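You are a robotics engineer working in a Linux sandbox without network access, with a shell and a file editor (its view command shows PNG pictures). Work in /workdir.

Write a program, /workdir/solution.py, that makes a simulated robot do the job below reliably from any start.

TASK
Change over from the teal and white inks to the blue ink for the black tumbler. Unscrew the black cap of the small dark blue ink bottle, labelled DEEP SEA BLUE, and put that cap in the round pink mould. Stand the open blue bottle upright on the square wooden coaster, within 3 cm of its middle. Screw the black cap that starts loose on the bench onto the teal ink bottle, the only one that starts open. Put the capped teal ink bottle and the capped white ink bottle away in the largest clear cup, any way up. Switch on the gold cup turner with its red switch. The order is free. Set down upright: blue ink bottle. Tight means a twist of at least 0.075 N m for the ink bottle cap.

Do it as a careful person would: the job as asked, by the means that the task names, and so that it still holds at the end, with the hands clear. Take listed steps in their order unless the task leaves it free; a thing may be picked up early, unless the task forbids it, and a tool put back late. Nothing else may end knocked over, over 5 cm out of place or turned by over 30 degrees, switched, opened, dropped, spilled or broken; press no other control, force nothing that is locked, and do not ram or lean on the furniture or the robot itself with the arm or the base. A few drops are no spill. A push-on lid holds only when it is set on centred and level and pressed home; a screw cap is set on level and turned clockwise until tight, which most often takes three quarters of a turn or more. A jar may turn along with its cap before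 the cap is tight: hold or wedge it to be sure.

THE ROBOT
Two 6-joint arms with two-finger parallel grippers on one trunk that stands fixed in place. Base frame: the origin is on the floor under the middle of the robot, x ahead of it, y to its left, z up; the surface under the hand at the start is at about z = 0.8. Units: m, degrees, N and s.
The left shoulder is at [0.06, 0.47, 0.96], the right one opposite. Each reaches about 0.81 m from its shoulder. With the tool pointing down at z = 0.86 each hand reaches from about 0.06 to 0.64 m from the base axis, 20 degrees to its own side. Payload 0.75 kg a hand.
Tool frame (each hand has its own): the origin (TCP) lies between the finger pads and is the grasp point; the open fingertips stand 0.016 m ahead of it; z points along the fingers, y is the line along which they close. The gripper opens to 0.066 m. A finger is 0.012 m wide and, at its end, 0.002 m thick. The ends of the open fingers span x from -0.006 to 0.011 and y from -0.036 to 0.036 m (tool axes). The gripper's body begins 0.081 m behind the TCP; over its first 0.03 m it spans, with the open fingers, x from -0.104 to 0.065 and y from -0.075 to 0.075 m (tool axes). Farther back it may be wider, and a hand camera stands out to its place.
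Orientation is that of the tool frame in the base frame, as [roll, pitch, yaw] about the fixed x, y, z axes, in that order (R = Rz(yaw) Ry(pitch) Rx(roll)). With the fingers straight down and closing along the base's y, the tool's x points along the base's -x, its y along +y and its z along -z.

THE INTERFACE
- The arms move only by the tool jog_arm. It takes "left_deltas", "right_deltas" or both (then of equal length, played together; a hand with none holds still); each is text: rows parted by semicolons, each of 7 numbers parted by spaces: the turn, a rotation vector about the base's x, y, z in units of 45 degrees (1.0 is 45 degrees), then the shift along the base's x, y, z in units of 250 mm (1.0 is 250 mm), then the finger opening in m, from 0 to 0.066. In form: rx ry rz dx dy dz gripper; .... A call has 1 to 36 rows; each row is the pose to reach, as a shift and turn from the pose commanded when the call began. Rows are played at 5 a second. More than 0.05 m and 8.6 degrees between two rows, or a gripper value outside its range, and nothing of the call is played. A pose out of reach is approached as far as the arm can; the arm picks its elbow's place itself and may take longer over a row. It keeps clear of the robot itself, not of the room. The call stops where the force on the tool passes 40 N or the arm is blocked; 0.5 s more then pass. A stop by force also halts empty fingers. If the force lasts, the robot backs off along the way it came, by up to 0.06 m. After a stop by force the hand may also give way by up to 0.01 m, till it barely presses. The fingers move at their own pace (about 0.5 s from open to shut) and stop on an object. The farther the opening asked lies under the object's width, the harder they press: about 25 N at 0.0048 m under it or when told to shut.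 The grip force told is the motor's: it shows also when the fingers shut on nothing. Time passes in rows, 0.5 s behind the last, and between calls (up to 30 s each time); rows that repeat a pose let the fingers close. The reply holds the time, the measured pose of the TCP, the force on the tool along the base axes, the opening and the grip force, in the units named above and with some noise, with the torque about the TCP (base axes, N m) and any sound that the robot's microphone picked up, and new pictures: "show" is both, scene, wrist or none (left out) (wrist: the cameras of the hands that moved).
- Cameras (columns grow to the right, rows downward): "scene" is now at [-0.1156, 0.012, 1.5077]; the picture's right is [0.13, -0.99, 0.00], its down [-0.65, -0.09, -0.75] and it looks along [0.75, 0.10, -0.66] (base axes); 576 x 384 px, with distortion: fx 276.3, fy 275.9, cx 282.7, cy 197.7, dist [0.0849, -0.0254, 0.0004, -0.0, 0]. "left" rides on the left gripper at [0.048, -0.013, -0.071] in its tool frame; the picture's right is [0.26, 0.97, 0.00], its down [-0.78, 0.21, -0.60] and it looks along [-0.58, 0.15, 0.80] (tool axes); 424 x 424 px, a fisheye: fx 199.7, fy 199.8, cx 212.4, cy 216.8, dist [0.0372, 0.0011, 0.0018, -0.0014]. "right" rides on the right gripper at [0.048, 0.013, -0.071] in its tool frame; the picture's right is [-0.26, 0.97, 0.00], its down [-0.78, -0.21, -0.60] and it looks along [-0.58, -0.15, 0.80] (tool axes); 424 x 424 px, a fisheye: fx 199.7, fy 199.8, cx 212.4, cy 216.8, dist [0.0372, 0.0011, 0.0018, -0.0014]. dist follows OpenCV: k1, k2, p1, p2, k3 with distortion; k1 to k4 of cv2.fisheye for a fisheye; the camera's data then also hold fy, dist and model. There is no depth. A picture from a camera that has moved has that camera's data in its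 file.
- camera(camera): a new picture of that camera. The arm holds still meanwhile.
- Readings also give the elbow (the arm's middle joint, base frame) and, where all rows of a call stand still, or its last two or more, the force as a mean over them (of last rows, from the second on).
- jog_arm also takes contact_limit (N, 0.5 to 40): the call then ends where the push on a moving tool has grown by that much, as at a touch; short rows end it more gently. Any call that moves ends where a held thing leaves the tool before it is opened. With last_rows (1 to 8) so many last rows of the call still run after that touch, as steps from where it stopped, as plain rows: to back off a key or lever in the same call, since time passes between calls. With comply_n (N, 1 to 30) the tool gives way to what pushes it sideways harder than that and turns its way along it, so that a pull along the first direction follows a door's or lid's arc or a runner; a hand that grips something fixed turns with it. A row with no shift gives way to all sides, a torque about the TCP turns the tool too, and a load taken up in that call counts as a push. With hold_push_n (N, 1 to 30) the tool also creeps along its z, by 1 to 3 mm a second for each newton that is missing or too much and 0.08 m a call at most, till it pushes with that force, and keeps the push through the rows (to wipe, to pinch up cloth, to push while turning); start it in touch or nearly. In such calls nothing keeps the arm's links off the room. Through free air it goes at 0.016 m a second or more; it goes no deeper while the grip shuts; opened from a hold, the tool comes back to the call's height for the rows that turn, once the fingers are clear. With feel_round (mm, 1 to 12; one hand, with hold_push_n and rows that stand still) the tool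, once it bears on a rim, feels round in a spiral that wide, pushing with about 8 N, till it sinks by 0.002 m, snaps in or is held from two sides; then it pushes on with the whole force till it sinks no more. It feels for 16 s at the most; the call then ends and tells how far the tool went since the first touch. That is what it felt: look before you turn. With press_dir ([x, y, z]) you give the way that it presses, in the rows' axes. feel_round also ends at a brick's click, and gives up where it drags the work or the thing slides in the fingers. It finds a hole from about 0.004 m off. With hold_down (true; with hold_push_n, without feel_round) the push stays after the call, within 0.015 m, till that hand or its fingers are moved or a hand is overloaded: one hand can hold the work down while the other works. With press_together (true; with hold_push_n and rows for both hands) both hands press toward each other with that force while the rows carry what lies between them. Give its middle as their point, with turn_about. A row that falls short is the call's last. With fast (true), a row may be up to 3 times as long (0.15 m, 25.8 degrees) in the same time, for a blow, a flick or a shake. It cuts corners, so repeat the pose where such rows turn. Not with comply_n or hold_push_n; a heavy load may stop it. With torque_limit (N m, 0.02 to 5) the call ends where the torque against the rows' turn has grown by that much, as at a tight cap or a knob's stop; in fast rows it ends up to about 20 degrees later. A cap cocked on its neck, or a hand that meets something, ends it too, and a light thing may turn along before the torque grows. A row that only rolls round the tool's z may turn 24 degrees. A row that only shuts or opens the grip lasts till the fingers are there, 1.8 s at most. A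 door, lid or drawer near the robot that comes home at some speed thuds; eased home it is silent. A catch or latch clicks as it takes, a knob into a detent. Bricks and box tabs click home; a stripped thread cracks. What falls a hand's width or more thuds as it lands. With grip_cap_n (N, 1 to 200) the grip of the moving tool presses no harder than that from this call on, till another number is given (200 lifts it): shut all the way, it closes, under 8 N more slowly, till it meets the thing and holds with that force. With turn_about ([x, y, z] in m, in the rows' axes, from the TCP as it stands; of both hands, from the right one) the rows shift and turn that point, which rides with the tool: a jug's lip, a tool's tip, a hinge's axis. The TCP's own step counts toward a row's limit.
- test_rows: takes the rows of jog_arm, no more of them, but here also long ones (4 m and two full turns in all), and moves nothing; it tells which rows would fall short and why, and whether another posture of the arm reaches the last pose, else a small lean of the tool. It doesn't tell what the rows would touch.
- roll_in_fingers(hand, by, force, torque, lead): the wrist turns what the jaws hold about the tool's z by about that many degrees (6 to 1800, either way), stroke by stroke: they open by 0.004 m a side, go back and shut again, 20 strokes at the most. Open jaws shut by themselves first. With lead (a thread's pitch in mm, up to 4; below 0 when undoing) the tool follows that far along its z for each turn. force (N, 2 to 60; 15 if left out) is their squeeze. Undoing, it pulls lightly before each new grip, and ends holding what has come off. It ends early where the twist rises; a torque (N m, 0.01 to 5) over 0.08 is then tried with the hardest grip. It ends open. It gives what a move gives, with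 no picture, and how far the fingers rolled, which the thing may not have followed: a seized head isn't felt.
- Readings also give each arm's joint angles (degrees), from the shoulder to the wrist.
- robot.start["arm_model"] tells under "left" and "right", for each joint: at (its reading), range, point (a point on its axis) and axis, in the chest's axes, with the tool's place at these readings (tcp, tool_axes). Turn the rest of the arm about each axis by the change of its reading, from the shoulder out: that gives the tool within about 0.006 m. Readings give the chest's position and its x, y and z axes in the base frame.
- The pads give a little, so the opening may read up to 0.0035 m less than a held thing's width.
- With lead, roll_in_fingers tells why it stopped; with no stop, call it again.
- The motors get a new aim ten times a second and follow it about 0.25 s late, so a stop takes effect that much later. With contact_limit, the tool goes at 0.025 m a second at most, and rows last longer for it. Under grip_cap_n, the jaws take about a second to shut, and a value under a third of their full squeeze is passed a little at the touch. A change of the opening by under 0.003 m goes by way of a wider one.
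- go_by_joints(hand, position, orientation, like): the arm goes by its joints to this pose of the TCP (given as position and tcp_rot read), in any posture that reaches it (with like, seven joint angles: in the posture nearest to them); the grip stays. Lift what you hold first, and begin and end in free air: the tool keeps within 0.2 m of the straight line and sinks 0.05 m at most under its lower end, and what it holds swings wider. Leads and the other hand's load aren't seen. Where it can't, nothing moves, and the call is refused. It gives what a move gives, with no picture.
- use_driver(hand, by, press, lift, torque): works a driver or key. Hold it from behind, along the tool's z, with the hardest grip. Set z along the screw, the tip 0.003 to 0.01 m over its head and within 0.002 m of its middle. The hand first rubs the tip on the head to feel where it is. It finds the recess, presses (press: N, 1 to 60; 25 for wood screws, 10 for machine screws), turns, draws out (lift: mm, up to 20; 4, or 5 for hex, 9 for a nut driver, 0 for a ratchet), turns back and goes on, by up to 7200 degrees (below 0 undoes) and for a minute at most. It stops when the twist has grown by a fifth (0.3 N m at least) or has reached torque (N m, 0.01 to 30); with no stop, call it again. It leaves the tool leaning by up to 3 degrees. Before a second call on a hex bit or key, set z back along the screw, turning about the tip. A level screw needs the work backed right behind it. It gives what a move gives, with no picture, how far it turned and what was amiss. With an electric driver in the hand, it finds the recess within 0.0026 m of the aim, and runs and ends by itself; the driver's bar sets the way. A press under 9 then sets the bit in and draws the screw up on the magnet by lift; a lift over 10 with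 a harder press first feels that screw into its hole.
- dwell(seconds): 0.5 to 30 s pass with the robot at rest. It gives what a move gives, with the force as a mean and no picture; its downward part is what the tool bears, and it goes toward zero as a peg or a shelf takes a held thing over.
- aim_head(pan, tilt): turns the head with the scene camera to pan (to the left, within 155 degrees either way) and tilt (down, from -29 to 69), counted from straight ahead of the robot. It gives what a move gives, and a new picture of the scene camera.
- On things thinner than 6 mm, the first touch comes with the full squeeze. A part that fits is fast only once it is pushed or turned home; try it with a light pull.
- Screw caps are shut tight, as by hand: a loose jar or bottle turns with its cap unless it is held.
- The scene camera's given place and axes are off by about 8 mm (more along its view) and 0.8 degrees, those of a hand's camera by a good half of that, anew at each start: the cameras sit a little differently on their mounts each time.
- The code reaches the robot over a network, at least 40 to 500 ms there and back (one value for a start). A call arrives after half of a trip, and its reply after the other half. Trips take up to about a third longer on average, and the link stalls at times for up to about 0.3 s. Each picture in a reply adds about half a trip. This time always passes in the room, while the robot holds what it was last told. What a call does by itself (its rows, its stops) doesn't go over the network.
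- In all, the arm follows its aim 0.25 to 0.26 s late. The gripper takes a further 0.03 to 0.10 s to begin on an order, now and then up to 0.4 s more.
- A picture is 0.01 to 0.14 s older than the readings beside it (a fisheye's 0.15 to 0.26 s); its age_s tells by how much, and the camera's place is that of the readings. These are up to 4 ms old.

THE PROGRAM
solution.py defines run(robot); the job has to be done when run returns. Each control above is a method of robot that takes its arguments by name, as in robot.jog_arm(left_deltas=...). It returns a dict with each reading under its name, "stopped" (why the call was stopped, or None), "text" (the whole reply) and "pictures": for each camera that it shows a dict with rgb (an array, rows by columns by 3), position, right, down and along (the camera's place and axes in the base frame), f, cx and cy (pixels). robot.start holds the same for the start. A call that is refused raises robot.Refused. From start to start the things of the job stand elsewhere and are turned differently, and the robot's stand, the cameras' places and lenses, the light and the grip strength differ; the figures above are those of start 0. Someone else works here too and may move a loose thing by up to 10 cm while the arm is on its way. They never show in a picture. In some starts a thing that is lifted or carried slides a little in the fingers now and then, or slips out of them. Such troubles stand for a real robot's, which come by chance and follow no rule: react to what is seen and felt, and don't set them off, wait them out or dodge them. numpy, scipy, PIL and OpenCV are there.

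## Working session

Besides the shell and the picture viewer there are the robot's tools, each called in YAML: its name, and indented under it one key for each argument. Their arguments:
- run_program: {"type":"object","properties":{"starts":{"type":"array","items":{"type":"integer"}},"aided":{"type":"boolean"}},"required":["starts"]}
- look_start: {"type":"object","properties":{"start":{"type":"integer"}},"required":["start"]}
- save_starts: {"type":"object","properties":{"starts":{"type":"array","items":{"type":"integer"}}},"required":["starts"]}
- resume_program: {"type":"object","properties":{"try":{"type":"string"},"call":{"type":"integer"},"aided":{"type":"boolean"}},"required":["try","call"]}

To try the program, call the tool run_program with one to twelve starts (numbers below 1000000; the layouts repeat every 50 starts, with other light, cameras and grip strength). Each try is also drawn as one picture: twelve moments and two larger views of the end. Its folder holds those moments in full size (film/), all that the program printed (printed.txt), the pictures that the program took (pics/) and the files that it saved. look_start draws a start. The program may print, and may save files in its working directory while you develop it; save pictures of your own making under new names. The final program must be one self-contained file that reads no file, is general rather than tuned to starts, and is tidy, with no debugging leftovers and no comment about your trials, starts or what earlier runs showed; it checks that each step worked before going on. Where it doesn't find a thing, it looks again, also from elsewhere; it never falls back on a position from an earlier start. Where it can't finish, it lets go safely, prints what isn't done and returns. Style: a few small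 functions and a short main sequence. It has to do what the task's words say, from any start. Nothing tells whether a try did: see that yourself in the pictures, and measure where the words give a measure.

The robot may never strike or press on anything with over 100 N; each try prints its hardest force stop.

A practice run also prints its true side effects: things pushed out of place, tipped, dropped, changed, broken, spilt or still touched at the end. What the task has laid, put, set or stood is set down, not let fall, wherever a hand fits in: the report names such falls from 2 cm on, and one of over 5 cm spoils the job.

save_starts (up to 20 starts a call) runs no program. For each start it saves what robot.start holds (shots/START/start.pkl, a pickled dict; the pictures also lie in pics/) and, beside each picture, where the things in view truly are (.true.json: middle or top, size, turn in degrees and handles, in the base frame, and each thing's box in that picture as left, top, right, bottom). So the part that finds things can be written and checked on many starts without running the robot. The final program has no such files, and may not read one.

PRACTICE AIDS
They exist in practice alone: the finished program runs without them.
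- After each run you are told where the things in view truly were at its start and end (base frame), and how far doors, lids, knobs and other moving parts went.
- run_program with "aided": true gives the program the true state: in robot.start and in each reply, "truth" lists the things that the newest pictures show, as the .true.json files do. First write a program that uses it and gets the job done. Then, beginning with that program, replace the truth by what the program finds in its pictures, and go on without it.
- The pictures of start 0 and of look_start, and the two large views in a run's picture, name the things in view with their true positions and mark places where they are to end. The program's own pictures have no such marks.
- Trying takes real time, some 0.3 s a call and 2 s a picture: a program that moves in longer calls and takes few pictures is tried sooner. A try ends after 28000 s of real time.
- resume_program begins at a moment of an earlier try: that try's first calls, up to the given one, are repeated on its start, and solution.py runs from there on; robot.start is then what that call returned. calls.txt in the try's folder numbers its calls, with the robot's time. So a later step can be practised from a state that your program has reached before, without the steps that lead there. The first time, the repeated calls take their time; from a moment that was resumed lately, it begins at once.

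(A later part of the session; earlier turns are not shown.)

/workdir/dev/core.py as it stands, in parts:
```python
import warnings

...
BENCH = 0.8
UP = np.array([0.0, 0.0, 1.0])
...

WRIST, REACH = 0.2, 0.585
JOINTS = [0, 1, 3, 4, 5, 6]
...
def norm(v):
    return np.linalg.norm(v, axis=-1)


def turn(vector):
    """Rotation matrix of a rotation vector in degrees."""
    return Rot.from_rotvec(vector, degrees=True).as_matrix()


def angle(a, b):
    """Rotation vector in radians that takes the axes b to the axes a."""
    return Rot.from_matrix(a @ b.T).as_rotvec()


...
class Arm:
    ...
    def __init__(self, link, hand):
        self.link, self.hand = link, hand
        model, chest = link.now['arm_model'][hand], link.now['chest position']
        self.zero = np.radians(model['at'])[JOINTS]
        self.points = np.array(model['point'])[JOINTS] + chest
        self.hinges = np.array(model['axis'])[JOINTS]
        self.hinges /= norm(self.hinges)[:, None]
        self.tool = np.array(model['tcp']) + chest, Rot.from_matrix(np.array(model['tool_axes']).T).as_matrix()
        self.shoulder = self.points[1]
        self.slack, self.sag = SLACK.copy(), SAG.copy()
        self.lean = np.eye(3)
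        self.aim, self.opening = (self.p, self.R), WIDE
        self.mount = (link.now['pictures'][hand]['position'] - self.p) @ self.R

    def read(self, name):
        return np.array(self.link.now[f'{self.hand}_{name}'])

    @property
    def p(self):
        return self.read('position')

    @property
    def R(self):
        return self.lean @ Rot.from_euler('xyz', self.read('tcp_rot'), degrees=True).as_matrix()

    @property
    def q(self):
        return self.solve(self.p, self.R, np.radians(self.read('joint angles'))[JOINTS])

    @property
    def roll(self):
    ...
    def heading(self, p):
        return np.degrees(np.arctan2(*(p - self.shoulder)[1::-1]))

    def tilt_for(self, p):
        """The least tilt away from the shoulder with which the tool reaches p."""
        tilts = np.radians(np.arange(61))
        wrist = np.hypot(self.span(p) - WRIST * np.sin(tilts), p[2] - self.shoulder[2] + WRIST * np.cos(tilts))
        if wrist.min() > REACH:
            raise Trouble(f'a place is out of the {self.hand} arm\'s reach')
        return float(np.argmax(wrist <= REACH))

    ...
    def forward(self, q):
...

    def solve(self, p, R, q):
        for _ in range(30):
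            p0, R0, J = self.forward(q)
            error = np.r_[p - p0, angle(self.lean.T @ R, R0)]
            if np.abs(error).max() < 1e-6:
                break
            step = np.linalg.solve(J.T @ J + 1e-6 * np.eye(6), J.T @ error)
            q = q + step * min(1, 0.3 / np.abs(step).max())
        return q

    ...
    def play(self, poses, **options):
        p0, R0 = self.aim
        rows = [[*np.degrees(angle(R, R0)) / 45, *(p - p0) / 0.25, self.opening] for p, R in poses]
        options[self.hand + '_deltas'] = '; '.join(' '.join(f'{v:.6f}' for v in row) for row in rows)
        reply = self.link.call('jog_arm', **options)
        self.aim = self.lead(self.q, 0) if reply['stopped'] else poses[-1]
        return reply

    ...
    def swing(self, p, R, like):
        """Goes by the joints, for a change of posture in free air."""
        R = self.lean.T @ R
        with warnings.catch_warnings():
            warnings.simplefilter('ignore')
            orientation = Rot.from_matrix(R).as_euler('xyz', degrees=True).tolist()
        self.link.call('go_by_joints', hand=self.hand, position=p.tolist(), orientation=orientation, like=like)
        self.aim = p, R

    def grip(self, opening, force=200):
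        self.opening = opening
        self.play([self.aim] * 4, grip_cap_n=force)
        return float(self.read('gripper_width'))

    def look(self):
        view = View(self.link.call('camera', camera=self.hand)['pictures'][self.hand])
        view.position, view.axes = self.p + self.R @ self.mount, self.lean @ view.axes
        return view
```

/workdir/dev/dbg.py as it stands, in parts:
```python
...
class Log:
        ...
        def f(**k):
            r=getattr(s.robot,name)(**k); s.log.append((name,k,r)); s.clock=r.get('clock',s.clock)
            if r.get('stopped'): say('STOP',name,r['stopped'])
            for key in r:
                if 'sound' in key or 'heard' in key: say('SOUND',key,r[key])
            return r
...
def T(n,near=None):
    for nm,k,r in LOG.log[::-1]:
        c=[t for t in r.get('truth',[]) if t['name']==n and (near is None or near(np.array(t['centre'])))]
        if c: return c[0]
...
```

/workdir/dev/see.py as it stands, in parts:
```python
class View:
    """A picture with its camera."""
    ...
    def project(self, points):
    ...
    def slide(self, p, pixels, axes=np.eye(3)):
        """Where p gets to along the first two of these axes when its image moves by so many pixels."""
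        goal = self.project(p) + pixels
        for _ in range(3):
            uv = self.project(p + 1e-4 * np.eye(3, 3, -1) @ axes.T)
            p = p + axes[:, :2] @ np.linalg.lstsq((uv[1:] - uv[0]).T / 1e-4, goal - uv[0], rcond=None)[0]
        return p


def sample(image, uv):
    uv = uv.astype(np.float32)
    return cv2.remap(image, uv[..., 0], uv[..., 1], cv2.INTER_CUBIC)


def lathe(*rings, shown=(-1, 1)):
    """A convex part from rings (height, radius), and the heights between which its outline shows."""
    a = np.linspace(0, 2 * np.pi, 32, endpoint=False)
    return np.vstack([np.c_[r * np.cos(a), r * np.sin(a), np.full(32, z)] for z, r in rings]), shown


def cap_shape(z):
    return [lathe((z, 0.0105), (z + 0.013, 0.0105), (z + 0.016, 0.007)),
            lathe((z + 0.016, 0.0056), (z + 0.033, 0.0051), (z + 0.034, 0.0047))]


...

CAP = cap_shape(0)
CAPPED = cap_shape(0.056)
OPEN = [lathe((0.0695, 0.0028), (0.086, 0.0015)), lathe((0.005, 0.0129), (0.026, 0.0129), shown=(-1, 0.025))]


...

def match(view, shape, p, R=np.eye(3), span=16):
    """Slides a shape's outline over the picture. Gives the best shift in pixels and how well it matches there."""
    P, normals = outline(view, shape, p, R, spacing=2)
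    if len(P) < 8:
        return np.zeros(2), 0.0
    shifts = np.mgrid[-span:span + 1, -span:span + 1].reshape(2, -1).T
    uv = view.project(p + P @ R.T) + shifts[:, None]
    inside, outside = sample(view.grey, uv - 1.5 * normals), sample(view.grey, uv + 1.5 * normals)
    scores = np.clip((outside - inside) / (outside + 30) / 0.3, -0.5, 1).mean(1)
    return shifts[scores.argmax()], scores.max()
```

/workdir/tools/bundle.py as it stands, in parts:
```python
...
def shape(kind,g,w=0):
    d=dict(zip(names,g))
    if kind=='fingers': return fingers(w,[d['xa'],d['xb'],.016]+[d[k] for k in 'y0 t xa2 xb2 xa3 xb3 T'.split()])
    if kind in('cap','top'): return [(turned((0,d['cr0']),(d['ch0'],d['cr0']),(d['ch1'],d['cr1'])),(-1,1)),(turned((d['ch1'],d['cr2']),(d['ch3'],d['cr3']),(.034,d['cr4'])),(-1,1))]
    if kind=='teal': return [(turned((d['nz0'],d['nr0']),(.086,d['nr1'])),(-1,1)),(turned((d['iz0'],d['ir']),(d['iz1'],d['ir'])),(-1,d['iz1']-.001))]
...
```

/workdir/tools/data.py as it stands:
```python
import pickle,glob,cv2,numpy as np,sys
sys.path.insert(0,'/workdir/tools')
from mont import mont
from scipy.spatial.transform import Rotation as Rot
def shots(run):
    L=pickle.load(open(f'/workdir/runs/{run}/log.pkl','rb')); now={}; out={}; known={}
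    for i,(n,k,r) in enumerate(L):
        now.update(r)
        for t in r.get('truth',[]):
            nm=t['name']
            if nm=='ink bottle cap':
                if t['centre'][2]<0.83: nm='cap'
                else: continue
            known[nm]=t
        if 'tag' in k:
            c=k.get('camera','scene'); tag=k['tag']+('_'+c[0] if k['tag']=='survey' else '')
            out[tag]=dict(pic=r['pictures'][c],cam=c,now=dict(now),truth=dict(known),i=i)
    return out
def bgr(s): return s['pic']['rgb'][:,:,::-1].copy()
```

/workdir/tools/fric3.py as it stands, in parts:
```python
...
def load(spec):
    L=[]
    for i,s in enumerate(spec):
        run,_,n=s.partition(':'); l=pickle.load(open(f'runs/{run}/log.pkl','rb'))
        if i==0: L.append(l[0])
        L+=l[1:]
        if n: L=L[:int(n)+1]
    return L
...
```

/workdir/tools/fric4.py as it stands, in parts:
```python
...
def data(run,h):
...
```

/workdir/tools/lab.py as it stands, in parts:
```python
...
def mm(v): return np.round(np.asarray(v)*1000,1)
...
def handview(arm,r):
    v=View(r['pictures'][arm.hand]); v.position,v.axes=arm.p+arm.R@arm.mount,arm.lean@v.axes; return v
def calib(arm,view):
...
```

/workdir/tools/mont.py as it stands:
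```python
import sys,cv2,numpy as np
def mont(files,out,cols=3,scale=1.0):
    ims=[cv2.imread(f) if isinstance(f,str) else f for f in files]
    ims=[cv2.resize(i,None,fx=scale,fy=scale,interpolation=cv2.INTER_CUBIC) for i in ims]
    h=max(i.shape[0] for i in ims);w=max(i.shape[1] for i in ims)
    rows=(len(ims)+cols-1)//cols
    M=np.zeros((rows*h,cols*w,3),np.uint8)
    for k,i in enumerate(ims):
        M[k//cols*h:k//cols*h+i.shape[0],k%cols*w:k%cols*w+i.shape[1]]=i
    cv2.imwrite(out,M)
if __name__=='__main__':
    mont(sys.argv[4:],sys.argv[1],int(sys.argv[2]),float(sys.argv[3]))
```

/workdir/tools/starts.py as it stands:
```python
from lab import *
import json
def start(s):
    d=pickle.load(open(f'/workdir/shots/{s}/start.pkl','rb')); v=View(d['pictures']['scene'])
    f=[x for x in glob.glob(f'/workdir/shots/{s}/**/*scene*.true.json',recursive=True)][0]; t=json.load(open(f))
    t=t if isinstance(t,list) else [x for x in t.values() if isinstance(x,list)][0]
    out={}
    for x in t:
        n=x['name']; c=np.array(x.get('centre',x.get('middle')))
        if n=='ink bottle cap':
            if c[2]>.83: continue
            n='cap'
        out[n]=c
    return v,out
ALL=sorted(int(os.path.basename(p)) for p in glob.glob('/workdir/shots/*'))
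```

View /workdir/view/a.png

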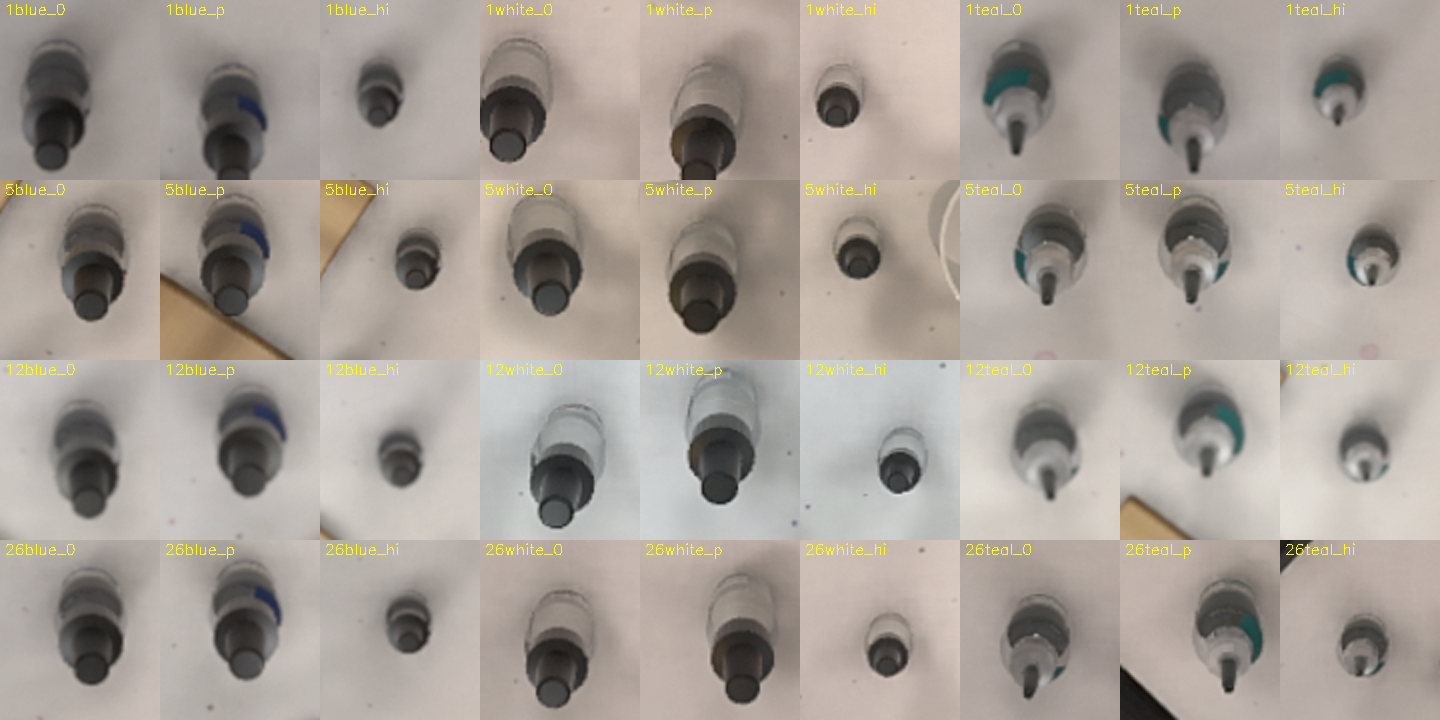

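```bash
cd /workdir && python3 - <<'E'
import re
s=open('dev/see.py').read()
s=s.replace("for _ in range(3):\n            uv = self.project(p + 1e-4","for _ in range(5):\n            uv = self.project(p + 1e-4")
s=s.replace("def match(view, shape, p, R=np.eye(3), span=16):","def match(view, shape, p, R=np.eye(3), span=16, contrast=0.3):")
s=s.replace("np.clip((outside - inside) / (outside + 30) / 0.3, -0.5, 1).mean(1)","np.clip((outside - inside) / (outside + 30) / contrast, -0.5, 1).mean(1)")
open('dev/see.py','w').write(s)
E
cat > dev/find.py <<'E'


def cap_rings(z):
    return [(z, 0.0105, 0.85), (z + 0.013, 0.0105, 0.85), (z + 0.016, 0.0056, 0.85), (z + 0.034, 0.005, 0.85)]


# A cap, a capped and an open bottle from afar, as rings: height, radius, how much darker than the bench.
LOOKS = [cap_rings(0),
         [(0, 0.0138, 0.35), (0.043, 0.0138, 0.3), (0.055, 0.008, 0.4), *cap_rings(0.056)],
         [(0, 0.0138, 0.45), (0.043, 0.0138, 0.45), (0.055, 0.008, 0.25), (0.069, 0.007, 0.25), (0.07, 0.003, 0.7), (0.086, 0.0015, 0.7)]]
CUP = [lathe((0, 0.031), (0.09, 0.0415))]


def level_grid(step, middle=(0.39, 0, BENCH), half=(0.18, 0.5)):
    xs, ys = (m + step * np.arange(-round(h / step), round(h / step) + 1) for m, h in zip(middle, np.broadcast_to(half, 2)))
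    return np.stack([*np.meshgrid(xs, ys, indexing='ij'), np.full((len(xs), len(ys)), middle[2])], -1)


def paint(view, rings, p):
    """How a thing at p would darken the 41 by 41 pixels round the point 0.04 above its foot."""
    canvas, rings = np.zeros((164, 164), np.float32), np.array(rings)
    for z in np.arange(0, rings[-1, 0], 0.002):
        radius, dark = (np.interp(z, rings[:, 0], rings[:, i]) for i in (1, 2))
        uv = view.project(p + lathe((z, radius))[0]) - view.project(p + UP * 0.04)
        cv2.fillConvexPoly(canvas, np.rint(uv * 4 + 81.5).astype(np.int32), dark)
    return cv2.GaussianBlur(cv2.resize(canvas, (41, 41), interpolation=cv2.INTER_AREA), None, 0.7)


def small_things(view):
    """The small dark things on the bench. For each: its fit and its foot as any of the LOOKS, and how dark its body is."""
    around = cv2.morphologyEx(cv2.GaussianBlur(view.grey, None, 1), cv2.MORPH_CLOSE, np.ones((19, 19)))
    cells = level_grid(0.002, (0.39, 0, BENCH + 0.04), (0.19, 0.48)).reshape(-1, 3)
    u, v = np.clip(np.rint(view.project(cells)).astype(int), 34, np.array(around.shape[::-1]) - 35).T
    open_bench = cv2.erode(around, np.ones((13, 13))) > 0.55 * np.median(around[v, u])
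    dark = (1 - view.grey / (around + 1)) * open_bench * (np.ptp(view.rgb, axis=2) < 0.22 * around)
    things = []
    for _ in range(12):
        k = cv2.GaussianBlur(dark, None, 2)[v, u].argmax()
        patch, guesses = dark[v[k] - 34:v[k] + 35, u[k] - 34:u[k] + 35], []
        for rings in LOOKS:
            image = paint(view, rings, cells[k] - UP * 0.04)
            covers = cv2.dilate(image, np.ones((3, 3)))[6:-6, 6:-6][::-1, ::-1] > 0.2
            gain = np.where(covers, 2 * cv2.matchTemplate(patch, image, cv2.TM_CCORR) - (image ** 2).sum(), -99)
            row, column = np.unravel_index(gain.argmax(), gain.shape)
            foot = view.slide(cells[k], [column - 14, row - 14]) - UP * 0.04
            guesses.append((gain.max(), foot, patch[row:row + 41, column:column + 41], image))
        _, _, under, image = guesses[1]
        body = np.percentile(under[(image > 0.15) & (cv2.dilate(image, np.ones((3, 3))) < 0.45)], 90)
        gain, _, under, image = max(guesses, key=lambda guess: guess[0])
        under[cv2.dilate(image, np.ones((5, 5))) > 0.15] = 0
        if gain > 4:
            things.append(([guess[0] for guess in guesses], [guess[1] for guess in guesses], body))
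    return things


def search(view, shape, cells, contrast=0.3):
    """The place near these cells at which a shape's outline matches best, and how well."""
    middle = shape[0][0].mean(0)
    span = int(norm(view.project(cells[0, 1] + middle) - view.project(cells[0, 0] + middle)) * 0.75) + 2
    pixels, score, p = max(((*match(view, shape, p, span=span, contrast=contrast), p) for p in cells.reshape(-1, 3)), key=lambda m: m[1])
    return view.slide(p + middle, pixels) - middle, score


def find_colour(view, tint, size, grid):
    """The middle of a coloured patch of this size in a level grid, and how much of the patch shows."""
    bench = np.median(sample(view.rgb, view.project(level_grid(0.01))), (0, 1))
    rgb = sample(view.rgb, view.project(grid)) / bench
    patch = tint(*np.moveaxis(rgb / (rgb.max(-1, keepdims=True) + 0.01), -1, 0)) & (rgb.max(-1) > 0.25)
    patch, n = patch.astype(np.float32), size / norm(grid[0, 1] - grid[0, 0])
    score = cv2.GaussianBlur(patch, None, 0.3 * n) - cv2.GaussianBlur(patch, None, 0.7 * n)
    return grid[np.unravel_index(score.argmax(), score.shape)], score.max() / 0.55


def pink(r, g, b):
    return np.minimum(r, b) - g > 0.07


def wood(r, g, b):
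    return (r - b > 0.25) & (g - b > 0.1) & (g > 0.6)


def red(r, g, b):
    return (g < 0.42) & (b < 0.5) & (g - b < 0.12) & (r > 0.9)
E
cd tools && cat > t_find.py <<'E'
from starts import *
import time,data
from scipy.optimize import linear_sum_assignment as lsa
N={'blue':'blue ink bottle','white':'white ink bottle','teal':'teal ink bottle','cap':'cap'}
for s in ALL:
    v,t=start(s); t0=time.time(); F=small_things(v); dt=time.time()-t0
    kinds=[1,1,2,0]; G=np.array([f[0] for f in F]); r,c=lsa(-G.T[kinds]); c=list(c)
    if F[c[0]][2]<F[c[1]][2]: c[:2]=c[1::-1]
    out=[]
    for (k,n),i,kind in zip(N.items(),c,kinds):
        d=norm((F[i][1][kind]-t[n])[:2]) if n in t else -1
        out.append(f"{'!!' if d>.04 else ''}{k} {d*1000:.0f} {G[i].round().astype(int).tolist()}"+(f' {F[i][2]:.2f}' if kind==1 else ''))
    ex=[(f[1][2][:2].round(2).tolist(),round(max(f[0]))) for i,f in enumerate(F) if i not in c]
    t0=time.time(); p,sc=search(v,CUP,level_grid(.04),.08); n='large mixing cup'
    print(s,*out,ex,'cup %.0f %.2f'%(norm((p-t[n])[:2])*1000 if n in t else -1,sc),'%.1fs %.1fs'%(dt,time.time()-t0))
E
python3 t_find.py | tr -d ' ' | sed 's/white/ W/;s/blue/ B/;s/teal/ T/;s/cap/ C/;s/cup/ cup/'
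```

```text
0 B9[35,46,31]0.56 W9[38,51,32]0.46 T10[1,1,19] C9[32,24,20][([0.28,-0.26],5)] cup140.820.2s0.5s
1!! B382[22,39,34]0.83 W11[48,65,43]0.47 T13[23,27,34] C11[33,22,19][([0.29,-0.09],31),([0.58,-0.45],25),([0.59,-0.41],28),([0.58,-0.01],5),([0.56,-0.1],5)] cup130.910.2s0.2s
2!! B403[25,45,39]0.83 W5[37,51,34]0.50 T6[28,32,34]!! C235[28,33,21][([0.31,0.13],28),([0.58,-0.48],34),([0.59,-0.43],36),([0.57,-0.11],6),([0.57,-0.14],5),([0.51,0.46],6)] cup110.860.2s0.3s
3 B8[19,26,17]0.60 W8[31,42,27]0.46 T6[24,30,29] C5[24,18,19][([0.56,0.41],5),([0.64,-0.47],24),([0.62,-0.14],5),([0.62,-0.18],5)] cup80.760.2s0.2s
4!! B495[7,42,22]0.62 W7[29,41,27]0.57!! T438[26,50,41]!! C245[32,41,28][([0.32,0.12],26),([0.34,-0.04],14),([0.61,-0.44],41),([0.6,-0.13],15),([0.59,-0.02],6)] cup130.800.2s0.4s
5!! B410[16,28,24]0.78 W9[35,47,33]0.48 T6[16,19,23] C9[24,16,14][([0.31,-0.15],26),([0.61,-0.49],19),([0.64,-0.16],18),([0.61,-0.07],5),([0.57,-0.18],5)] cup100.870.2s0.2s
6 B2[39,56,40]0.57 W5[39,53,37]0.50 T5[27,32,39] C3[31,21,19][([0.22,0.3],4)] cup40.900.2s0.5s
7!! B449[2,32,17]0.53!! W704[-2,32,18]0.51 T27[19,22,24]!! C169[24,32,22][([0.35,-0.07],28),([0.37,0.15],21),([0.3,-0.27],4)] cup370.680.2s0.4s
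8!! B384[27,54,45]0.82 W24[50,67,41]0.55 T28[24,32,39] C31[42,36,31][([0.32,-0.11],45),([0.61,-0.48],39),([0.62,-0.44],40),([0.6,-0.03],5),([0.31,-0.33],7),([0.59,-0.14],5)] cup270.950.2s0.4s
9 B11[35,47,33]0.59 W16[50,72,48]0.47!! T364[26,49,42] C12[38,27,22][([0.4,-0.12],37),([0.58,-0.49],31),([0.26,-0.37],7),([0.61,-0.18],40)] cup2130.840.2s0.3s
10!! B399[18,35,30]0.83!! W342[23,31,22]0.57 T7[23,27,28]!! C147[26,34,22][([0.32,0.09],19),([0.6,-0.52],27),([0.59,-0.06],8),([0.61,-0.47],28),([0.28,-0.43],5),([0.59,-0.14],7),([0.59,-0.02],4),([0.33,-0.38],6)] cup7130.720.2s0.2s
11 B6[37,46,28]0.58 W11[52,71,45]0.49!! T479[27,48,42] C10[40,30,23][([0.27,-0.0],39),([0.59,-0.46],34),([0.59,-0.42],34),([0.27,-0.26],4),([0.3,-0.2],5)] cup250.770.2s0.4s
12 B16[28,37,25]0.54 W10[42,57,36]0.48 T5[18,26,30] C11[33,26,29][([0.57,0.41],6)] cup120.810.2s0.3s
13!! B403[22,39,34]0.83 W7[50,70,45]0.54 T2[31,35,37] C7[37,26,21][([0.31,-0.1],36),([0.6,-0.47],26),([0.6,-0.43],26),([0.58,-0.1],7)] cup50.840.2s0.2s
14!! B403[27,53,47]0.79 W19[40,55,36]0.49 T12[31,34,38]!! C236[31,38,25][([0.33,0.14],30),([0.6,-0.47],36),([0.6,-0.42],38)] cup170.870.2s0.4s
15!! B486[1,39,20]0.52 W8[30,43,30]0.49 T12[25,29,34]!! C250[31,39,26][([0.37,0.12],28)] cup70.690.2s0.4s
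16!! B373[28,50,44]0.81 W16[36,47,32]0.47 T16[31,36,39]!! C220[31,35,22][([0.3,0.19],29),([0.58,-0.4],33),([0.58,-0.36],35),([0.58,0.05],5)] cup2210.720.2s0.4s
17 B2[29,36,24]0.55 W5[41,54,35]0.49!! T410[21,37,33] C4[32,21,19][([0.43,-0.02],29),([0.59,-0.48],23),([0.6,-0.44],25),([0.58,-0.15],8),([0.26,-0.3],5)] cup60.880.2s0.3s
18 B7[24,30,19]0.62 W10[37,47,30]0.49 T8[18,24,25] C9[29,22,18][([0.23,0.44],7),([0.56,0.38],6),([0.63,-0.46],21),([0.57,0.46],6),([0.32,-0.29],4)] cup120.770.2s0.2s
19!! B420[28,57,45]0.82 W6[36,48,29]0.49 T9[29,29,33]!! C246[32,37,23][([0.32,0.18],30),([0.61,-0.44],36),([0.61,-0.39],39),([0.59,-0.06],4)] cup70.780.2s0.4s
20!! B424[16,29,25]0.77 W11[37,52,35]0.47 T6[21,25,27] C8[27,20,17][([0.3,-0.1],26),([0.62,-0.49],20),([0.62,-0.44],21),([0.59,-0.08],6),([0.61,-0.02],7),([0.59,-0.13],6)] cup30.800.2s0.2s
21!! B425[18,37,31]0.83!! W344[25,38,29]0.63 T22[25,30,31]!! C151[34,45,29][([0.34,0.04],25),([0.61,-0.15],10),([0.32,-0.38],6),([0.62,-0.11],8),([0.54,0.38],4)] cup270.820.2s0.2s
22 B6[28,43,35]0.56 W2[35,48,32]0.45!! T670[24,28,35] C3[24,17,15][([0.59,-0.48],35),([0.37,-0.13],18),([0.6,-0.2],16),([0.59,-0.12],7)] cup30.860.2s0.2s
23!! B382[20,37,30]0.84 W10[25,36,26]0.54 T9[16,19,22]!! C241[22,31,22][([0.31,0.07],20),([0.57,-0.51],25),([0.57,-0.18],14),([0.58,-0.47],22),([0.54,-0.19],6),([0.36,0.14],6)] cup200.870.2s0.2s
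24 B11[29,41,29]0.61 W10[37,53,35]0.53!! T506[27,51,43] C9[28,21,16][([0.26,-0.03],25),([0.58,-0.52],30),([0.58,-0.47],37),([0.57,-0.14],10)] cup90.800.2s0.3s
25!! B411[24,43,37]0.81 W9[38,52,35]0.53 T6[29,34,39]!! C242[29,35,23][([0.32,0.13],28),([0.6,-0.48],32),([0.6,-0.44],32),([0.6,-0.02],10),([0.28,-0.32],11)] cup30.850.2s0.3s
26!! B229[33,41,31]0.73 W26[42,59,37]0.52!! T594[21,47,38]!! C233[32,39,24][([0.28,0.1],10),([0.63,-0.48],32),([0.63,-0.43],33),([0.27,-0.26],6)] cup280.930.2s0.3s
27!! B403[21,44,35]0.83!! W346[30,47,36]0.62!! T701[24,34,37]!! C136[31,42,27][([0.33,0.03],24),([0.3,-0.14],12),([0.52,0.53],26),([0.61,-0.14],20),([0.6,-0.53],31)] cup50.800.2s0.2s
28!! B405[31,57,49]0.83 W9[64,88,55]0.50 T11[41,48,53] C14[47,37,29][([0.34,-0.09],51),([0.61,-0.47],37),([0.61,-0.42],39)] cup110.730.2s0.4s
29 B17[33,42,26]0.63 W20[61,80,50]0.51 T19[32,40,43] C20[42,29,23][([0.58,-0.38],40),([0.58,-0.48],26),([0.25,-0.33],9),([0.58,-0.44],26),([0.56,-0.12],5)] cup290.840.2s0.2s
```

```bash
cd /workdir && python3 - <<'E'
s=open('dev/see.py').read()
s=s.replace("scores = np.clip((outside - inside) / (outside + 30) / contrast, -0.5, 1).mean(1)","scores = np.nan_to_num(np.clip((outside - inside) / (outside + 30) / contrast, -0.5, 1)).mean(1)")
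open('dev/see.py','w').write(s)
s=open('dev/find.py').read()
s=s.replace("        if gain > 4:\n","        if gain > 4 and foot[0] < 0.55:\n").replace("gain, _, under, image = max(","gain, foot, under, image = max(")
s=s.replace('''def find_colour(view, tint, size, grid):
    """The middle of a coloured patch of this size in a level grid, and how much of the patch shows."""
    bench = np.median(sample(view.rgb, view.project(level_grid(0.01))), (0, 1))
    rgb = sample(view.rgb, view.project(grid)) / bench
''','''def balanced(view):
    """The picture's colours as shares of the bench's."""
    rgb = sample(view.rgb, view.project(level_grid(0.01))).reshape(-1, 3)
    return view.rgb / np.median(rgb[rgb.mean(1) > 0.6 * np.percentile(rgb, 90)], 0)


def find_cup(view, cells):
    """The large clear cup is a little darker than the bench, so what is dark or coloured is left out."""
    rgb, faint = balanced(view), copy.copy(view)
    faint.grey = np.where((rgb.mean(2) > 0.45) & (np.ptp(rgb, axis=2) < 0.22), cv2.GaussianBlur(view.grey, None, 0.6), np.nan)
    return search(faint, CUP, cells, 0.06)


def find_colour(view, tint, size, grid):
    """The middle of a coloured patch of this size in a level grid, and how much of the patch shows."""
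    rgb = sample(balanced(view), view.project(grid))
''')
open('dev/find.py','w').write(s)
s=open('dev/core.py').read().replace("import warnings","import copy\nimport warnings"); open('dev/core.py','w').write(s)
s=open('tools/t_find.py').read()
s=s.replace("r,c=lsa(-G.T[kinds])","r,c=lsa(-(G/np.maximum(G.max(1,keepdims=True),15)).T[kinds])")
s=s.replace("search(v,CUP,level_grid(.04),.08)","find_cup(v,level_grid(.04))")
s=s.replace("{G[i].round().astype(int).tolist()}\"","{G[i].round().astype(int).tolist() if d>.04 or G[i].argmax()!=kind else '.'}\"")
s=s.replace(",'%.1fs %.1fs'%(dt,time.time()-t0))",")")
open('tools/t_find.py','w').write(s)
E
cd tools; python3 t_find.py | sed 's/white/W/;s/blue/B/;s/teal/T/;s/cap/C/;s/, /,/g'
```

```text
0 B 9 . 0.56 W 9 . 0.46 T 10 . C 9 . [([0.28,-0.26],5)] cup 15 0.81
1 B 9 . 0.52 W 11 . 0.47 T 13 . C 11 . [] cup 11 0.95
2 B 10 . 0.55 W 5 . 0.50 T 6 . C 6 . [([0.51,0.46],6)] cup 6 0.90
3 B 8 . 0.60 W 8 . 0.46 T 6 [24,30,29] C 5 . [] cup 8 0.75
4 B 4 . 0.62 W 7 . 0.57 T 6 . C 6 . [] cup 13 0.83
5 B 7 . 0.50 W 9 . 0.48 T 6 . C 9 . [] cup 7 0.91
6 B 2 . 0.57 W 5 . 0.50 T 5 . C 3 . [([0.22,0.3],4)] cup 4 0.93
7 B 27 . 0.58 W 28 . 0.44 T 27 . C 26 . [([0.3,-0.27],4)] cup 37 0.81
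8 B 27 . 0.67 W 24 . 0.55 T 28 . C 31 . [([0.31,-0.33],7)] cup 26 0.97
9 B 11 . 0.59 W 16 . 0.47 T 12 . C 12 . [([0.26,-0.37],7)] cup 22 0.69
10 B 9 . 0.57 W 9 . 0.50 T 7 . C 10 . [([0.28,-0.43],5),([0.33,-0.38],6)] cup 7 0.67
11 B 6 . 0.58 W 11 . 0.49 T 6 . C 10 . [([0.27,-0.26],4),([0.3,-0.2],5)] cup 25 0.78
12 B 16 . 0.54 W 10 . 0.48 T 5 . C 11 . [] cup 12 0.85
13 B 7 . 0.59 W 7 . 0.54 T 2 . C 7 . [] cup 5 0.87
14 B 10 . 0.53 W 19 . 0.49 T 12 . C 19 . [] cup 17 0.85
15 B 14 . 0.56 W 8 . 0.49 T 12 . C 11 . [] cup 35 0.69
16 B 17 . 0.52 W 16 . 0.47 T 16 . C 16 . [] cup 24 0.68
17 B 2 . 0.55 W 5 . 0.49 T 4 . C 4 . [([0.26,-0.3],5)] cup 6 0.93
18 B 7 . 0.62 W 10 . 0.49 T 8 . C 9 . [([0.23,0.44],7),([0.32,-0.29],4)] cup 12 0.80
19 B 12 . 0.61 W 6 . 0.49 T 9 . C 5 . [] cup 7 0.77
20 B 9 . 0.51 W 11 . 0.47 T 6 . C 8 . [] cup 3 0.80
21 B 19 . 0.63 W 20 . 0.47 T 22 . C 21 . [([0.32,-0.38],6),([0.54,0.38],4)] cup 27 0.85
22 B 6 . 0.56 W 2 . 0.45 T 11 . C 3 . [] cup 3 0.87
23 B 13 . 0.65 W 10 . 0.54 T 9 . C 8 . [([0.54,-0.19],6),([0.36,0.14],6)] cup 20 0.90
24 B 11 . 0.61 W 10 . 0.53 T 9 . C 9 . [] cup 8 0.77
25 B 6 . 0.57 W 9 . 0.53 T 6 . C 6 . [([0.28,-0.32],11)] cup 3 0.88
26 !!B 229 [33,41,31] 0.73 W 26 . 0.52 T 12 . !!C 233 [32,39,24] [([0.27,-0.26],6)] cup 28 0.97
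27 B 7 . 0.62 W 12 . 0.48 !!T 702 [18,22,26] C 12 . [([0.3,-0.14],12)] cup 5 0.80
28 B 11 . 0.61 W 9 . 0.50 T 11 . C 14 . [] cup 10 0.66
29 B 17 . 0.63 W 20 . 0.51 T 19 . C 20 . [([0.25,-0.33],9)] cup 29 0.86
```

```bash
cd /workdir/tools && python3 - <<'E'
from starts import *
Ls,Rs=np.array([.06,.47]),np.array([.06,-.47])
rows=[]
for s in ALL:
    v,t=start(s); g=lambda n,sh: norm(t[n][:2]-sh) if n in t else np.nan
    d=lambda a,b: norm((t[a]-t[b])[:2]) if a in t and b in t else np.nan
    T,C,K='teal ink bottle','large mixing cup','cap'
    rows.append([s,g(T,Ls),g(T,Rs),g(C,Ls),g(K,Ls),g('blue ink bottle',Rs),g('wooden coaster',Rs),g('coaster mould',Rs),g('turner switch',Ls),d(T,C),d(K,C),d(T,K),d(T,'wooden coaster'),d('white ink bottle',C),d(T,'blue ink bottle'),d(T,'white ink bottle')])
print('s tealL tealR cupL capL blueR coasR mouldR swL | t-cup cap-cup t-cap t-coas w-cup t-b t-w')
for r in rows: print(r[0],*['%.0f'%(x*1000) for x in r[1:]])
print(np.nanmin(rows,0).round(3)); print(np.nanmax(rows,0).round(3))
E
cd /workdir; grep -n "range" -A0 -r start0/*.json | head -2; python3 -c "
import pickle; d=pickle.load(open('shots/0/start.pkl','rb')); print(d['arm_model']['left'])"
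```

```text
s tealL tealR cupL capL blueR coasR mouldR swL | t-cup cap-cup t-cap t-coas w-cup t-b t-w
0 565 516 464 460 470 516 350 675 297 140 164 200 112 76 279
1 567 550 454 428 441 492 348 628 202 108 146 179 130 109 267
2 565 651 444 428 441 403 304 628 136 98 144 335 120 212 242
3 587 689 441 498 432 440 259 693 205 208 120 417 125 259 191
4 579 519 444 428 441 463 332 628 241 112 167 214 123 78 288
5 705 495 334 469 400 360 225 647 419 194 238 137 80 125 356
6 541 570 525 498 432 468 337 693 178 126 65 318 135 167 183
7 580 674 406 460 470 538 338 675 314 260 123 200 164 204 224
8 561 589 514 460 470 475 359 675 125 75 115 199 153 124 237
9 681 496 391 469 400 409 212 647 373 190 214 145 105 112 334
10 538 691 429 469 400 409 264 647 114 140 132 374 93 292 180
11 519 519 369 428 441 455 336 628 333 197 136 263 113 102 251
12 677 549 541 498 432 496 367 693 166 68 182 119 146 120 300
13 632 585 463 428 441 429 358 628 218 121 204 197 142 162 316
14 549 589 384 428 441 463 352 628 291 204 122 254 127 148 240
15 507 689 383 460 470 449 315 675 258 252 55 357 148 228 153
16 411 633 349 389 484 404 284 613 308 241 69 420 148 174 178
17 611 584 460 428 441 393 227 628 192 102 183 316 135 153 297
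18 684 594 534 460 470 515 354 675 215 123 226 127 171 146 341
19 407 771 346 389 484 488 290 613 198 259 82 373 162 291 113
20 615 559 433 428 441 472 253 628 272 150 188 136 126 129 306
21 639 576 548 511 361 414 237 669 110 120 143 190 157 215 239
22 685 463 485 511 361 401 219 669 308 180 177 155 139 102 297
23 528 524 451 469 400 375 194 647 187 106 85 403 96 148 202
24 544 478 375 469 400 476 301 647 384 254 130 183 159 120 239
25 495 556 503 428 441 502 233 628 192 130 99 203 179 134 216
26 425 604 452 428 441 481 247 628 144 82 63 320 127 201 156
27 652 404 412 511 361 446 321 669 396 226 171 166 137 62 289
28 475 755 383 428 441 518 318 628 107 165 130 291 96 315 154
29 512 579 451 428 441 386 219 628 156 98 92 357 127 144 214
[0.    0.407 0.404 0.334 0.389 0.361 0.36  0.194 0.613 0.107 0.068 0.055 0.119 0.08  0.062 0.113]
[29.     0.705  0.771  0.548  0.511  0.484  0.538  0.367  0.693  0.419  0.26   0.238  0.42   0.179  0.315  0.356]
{'at': [49.43, 7.43, 0.0, 59.06, 0.06, 114.02, 49.31], 'range': [[-175.0, 175.0], [-104.0, 70.0], [0.0, 0.0], [2.0, 178.0], [-175.0, 175.0], [-105.0, 126.0], [-175.0, 175.0]], 'point': [[0.06, 0.47, -0.048], [0.06, 0.47, 0.0], [0.06, 0.47, 0.0], [0.1236, 0.3957, 0.2898], [0.2429, 0.2563, 0.3695], [0.3026, 0.1867, 0.4094], [0.3019, 0.1873, 0.3047]], 'axis': [[0.0, 0.0, -1.0], [0.7596, 0.6504, 0.0], [0.0, 0.0, 0.0], [0.7596, 0.6504, 0.0], [-0.5964, 0.6966, -0.3988], [0.7599, 0.6501, -0.0009], [0.0065, -0.0063, 1.0]], 'slides': [False, False, False, False, False, False, False], 'tcp': [0.3013, 0.1879, 0.2097], 'tool_axes': [[-1.0, 0.0018, 0.0058], [0.0018, 1.0, 0.0063], [-0.0057, 0.0063, -1.0]]}grep: start0/*.json: No such file or directory
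```

```bash
cd /workdir && python3 - <<'E'
import json,glob
t=json.load(open('shots/26/pics/000_scene.true.json'))
t=t if isinstance(t,list) else [x for x in t.values() if isinstance(x,list)][0]
for x in t:
    if x['name'] in('turner switch','large mixing cup','coaster mould','wooden coaster','cup turner','blue ink bottle'): print(x)
E
cd tools; python3 - <<'E'
from lab import *
import data
for s in (1,12,26):
    S=data.shots(f'012_start{s}')
    for t in ('cup','cup_p'):
        d=S[t]; v=View(d['pic']); c=d['truth']['large mixing cup']['centre']; p=np.array([c[0],c[1],.8])
        q,sc=find_cup(v,level_grid(.03,p,.12)); 
        # radial profiles at rim and floor planes
        a=np.linspace(0,2*np.pi,90); out=[]
        for z in (.09,.003):
            best=None
            rs=np.arange(.024,.047,.001)
            for dx in np.arange(-.008,.0081,.001):
              for dy in np.arange(-.008,.0081,.001):
                P=q+[dx,dy,z]+rs[:,None,None]*np.stack([np.cos(a),np.sin(a),0*a],-1); g=sample(v.grey,v.project(P)).mean(1); e=np.diff(g)*(1 if z>.05 else -1)
                if best is None or e.max()>best[0]: best=(e.max(),rs[e.argmax()]+.0005,dx,dy)
            out.append(np.round(best,4).tolist())
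        print(s,t,mm(q-p),round(sc,2),out)
E
```

```text
{'name': 'blue ink bottle', 'centre': [0.3, -0.1, 0.843], 'size': [0.029, 0.029, 0.086], 'yaw': -90.0, 'tilt': 0, 'foot_top_z': [0.8, 0.886], 'box': [301, 231, 311, 245]}
{'name': 'coaster mould', 'centre': [0.255, -0.318, 0.807], 'size': [0.106, 0.105, 0.014], 'yaw': 136.0, 'tilt': 0, 'foot_top_z': [0.8, 0.814], 'box': [360, 235, 399, 268]}
{'name': 'wooden coaster', 'centre': [0.438, -0.172, 0.806], 'size': [0.1, 0.1, 0.012], 'yaw': -89.0, 'tilt': 0, 'foot_top_z': [0.8, 0.812], 'box': [306, 195, 339, 219]}
{'name': 'large mixing cup', 'centre': [0.394, 0.165, 0.845], 'size': [0.084, 0.082, 0.09], 'yaw': -173.0, 'tilt': 0, 'foot_top_z': [0.8, 0.89], 'box': [205, 193, 235, 229]}
{'name': 'turner switch', 'centre': [0.65, 0.254, 0.941], 'handles': [[0.658, 0.254, 0.946]], 'moves': 'turns', 'axis': [0.0, 1.0, 0.0], 'pivot': [0.65, 0.254, 0.938], 'now': -12.0, 'shut_open': [-12.0, 12.0], 'box': [198, 137, 203, 143]}
1 cup [ -0.9 -19.3   0. ] 0.97 [[16.6977, 0.0425, -0.001, 0.003], [13.3945, 0.0335, 0.0, -0.003]]
1 cup_p [ -8.4 -11.4   0. ] 1.0 [[18.1636, 0.0425, 0.002, 0.002], [13.9055, 0.0335, 0.003, -0.003]]
12 cup [5.3 2.  0. ] 0.79 [[16.5968, 0.0405, -0.001, 0.0], [12.5929, 0.0325, 0.004, 0.006]]
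12 cup_p [ 6.4 10.8  0. ] 0.99 [[20.0121, 0.0405, -0.001, -0.001], [9.4831, 0.0325, 0.004, 0.005]]
26 cup [ 4.2 -2.6  0. ] 0.83 [[14.9897, 0.0405, 0.002, 0.001], [10.8127, 0.0325, 0.007, 0.002]]
26 cup_p [ 9.4 -6.1  0. ] 0.49 [[18.2067, 0.0395, 0.0, 0.003], [8.3572, 0.0325, 0.006, 0.006]]
```

```bash
cd /workdir && python3 - <<'E'
s=open('dev/core.py').read()
s=s.replace("""        return self.lean @ Rot.from_euler('xyz', self.read('tcp_rot'), degrees=True).as_matrix()
""","""        return self.leaning(self.p) @ Rot.from_euler('xyz', self.read('tcp_rot'), degrees=True).as_matrix()
""")
s=s.replace("""    def tilt_for(self, p):""","""    def leaning(self, p):
        \"\"\"The turn from the tool's axes as read to its true ones. It swings round with the arm.\"\"\"
        return turn(turn(UP * self.heading(p)) @ self.lean)

    def learn_lean(self, R):
        \"\"\"Takes note that something upright is seen with the axes R.\"\"\"
        self.lean = np.degrees(angle(R.T @ self.leaning(self.p), np.eye(3))) @ turn(UP * self.heading(self.p))

    def tilt_for(self, p):""")
s=s.replace("self.lean = np.eye(3)","self.lean = np.zeros(3)")
s=s.replace("""    def solve(self, p, R, q):
        for _ in range(30):
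            p0, R0, J = self.forward(q)
            error = np.r_[p - p0, angle(self.lean.T @ R, R0)]""","""    def solve(self, p, R, q):
        R = self.leaning(p).T @ R
        for _ in range(30):
            p0, R0, J = self.forward(q)
            error = np.r_[p - p0, angle(R, R0)]""")
s=s.replace("R = self.lean.T @ R\n","R = self.leaning(p).T @ R\n")
s=s.replace("self.lean @ view.axes","self.leaning(self.p) @ view.axes")
s=s.replace("""    def grip(self, opening, force=200):
        self.opening = opening
        self.play([self.aim] * 4, grip_cap_n=force)
        return float(self.read('gripper_width'))""","""    def grip(self, opening):
        if opening != self.opening:
            self.opening = opening
            self.play([self.aim] * 4)
        return self.width""")
s=s.replace("""    @property
    def q(self):""","""    @property
    def width(self):
        return float(self.read('gripper_width'))

    @property
    def q(self):""")
s=s.replace("WRIST, REACH = 0.2, 0.585","WRIST, REACH = 0.2, 0.592")
open('dev/core.py','w').write(s)

s=open('dev/see.py').read()
s=s.replace("""    scores = np.nan_to_num(np.clip((outside - inside) / (outside + 30) / contrast, -0.5, 1)).mean(1)
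""","""    steps = np.clip((outside - inside) / (outside + 30) / contrast, -0.5, 1)
    scores = np.nansum(steps, 1) / np.maximum(np.isfinite(steps).sum(1), 0.7 * len(P))
""")
s=s.replace("""CAP = cap_shape(0)
CAPPED = cap_shape(0.056)
OPEN = [lathe((0.0695, 0.0028), (0.086, 0.0015)), lathe((0.005, 0.0129), (0.026, 0.0129), shown=(-1, 0.025))]
""","""BODY = [lathe((0.005, 0.0129), (0.026, 0.0129), shown=(-1, 0.025))]
SHAPES = {'cap': cap_shape(0), 'white': cap_shape(0.056), 'blue': cap_shape(0.056) + BODY,
          'teal': [lathe((0.0695, 0.0028), (0.086, 0.0015))] + BODY}
""")
open('dev/see.py','w').write(s)

s=open('dev/find.py').read()
s=s.replace("lathe((0, 0.031), (0.09, 0.0415))","lathe((0, 0.033), (0.09, 0.041))").replace("(0.19, 0.48)","(0.19, 0.42)")
s=s.replace("""        body = np.percentile(under[(image > 0.15) & (cv2.dilate(image, np.ones((3, 3))) < 0.45)], 90)
""","""        body = np.percentile(under[(image > 0.15) & (cv2.dilate(image, np.ones((3, 3))) < 0.45)], [20, 90]) @ [-0.5, 1]
""")
open('dev/find.py','w').write(s)
s=open('tools/lab.py').read().replace("arm.lean@v.axes","arm.leaning(arm.p)@v.axes"); open('tools/lab.py','w').write(s)
E
cd tools; python3 t_find.py | awk '{print $1,$2,$3,$5,$9}' | tr '\n' ';'
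```

```text
0 blue 9 0.54 0.34;1 blue 9 0.53 0.33;2 blue 10 0.54 0.37;3 blue 8 0.55 0.34;4 blue 4 0.55 0.44;5 blue 7 0.45 0.34;6 blue 2 0.47 0.36;7 blue 27 0.55 0.30;8 blue 27 0.67 0.43;9 blue 11 0.54 0.33;10 blue 9 0.48 0.37;11 blue 6 0.58 0.36;12 blue 16 0.49 0.37;13 blue 7 0.60 0.40;14 blue 10 0.52 0.36;15 blue 14 0.53 0.35;16 blue 17 0.52 0.35;17 blue 2 0.52 0.37;18 blue 7 0.63 0.38;19 blue 12 0.62 0.37;20 blue 9 0.51 0.33;21 blue 19 0.48 0.34;22 blue 6 0.39 0.32;23 blue 13 0.57 0.38;24 blue 11 0.53 0.38;25 blue 6 0.56 0.39;26 !!blue 229 41, 26;27 blue 7 0.44 0.34;28 blue 11 0.61 0.36;29 blue 17 0.63 0.39;
```

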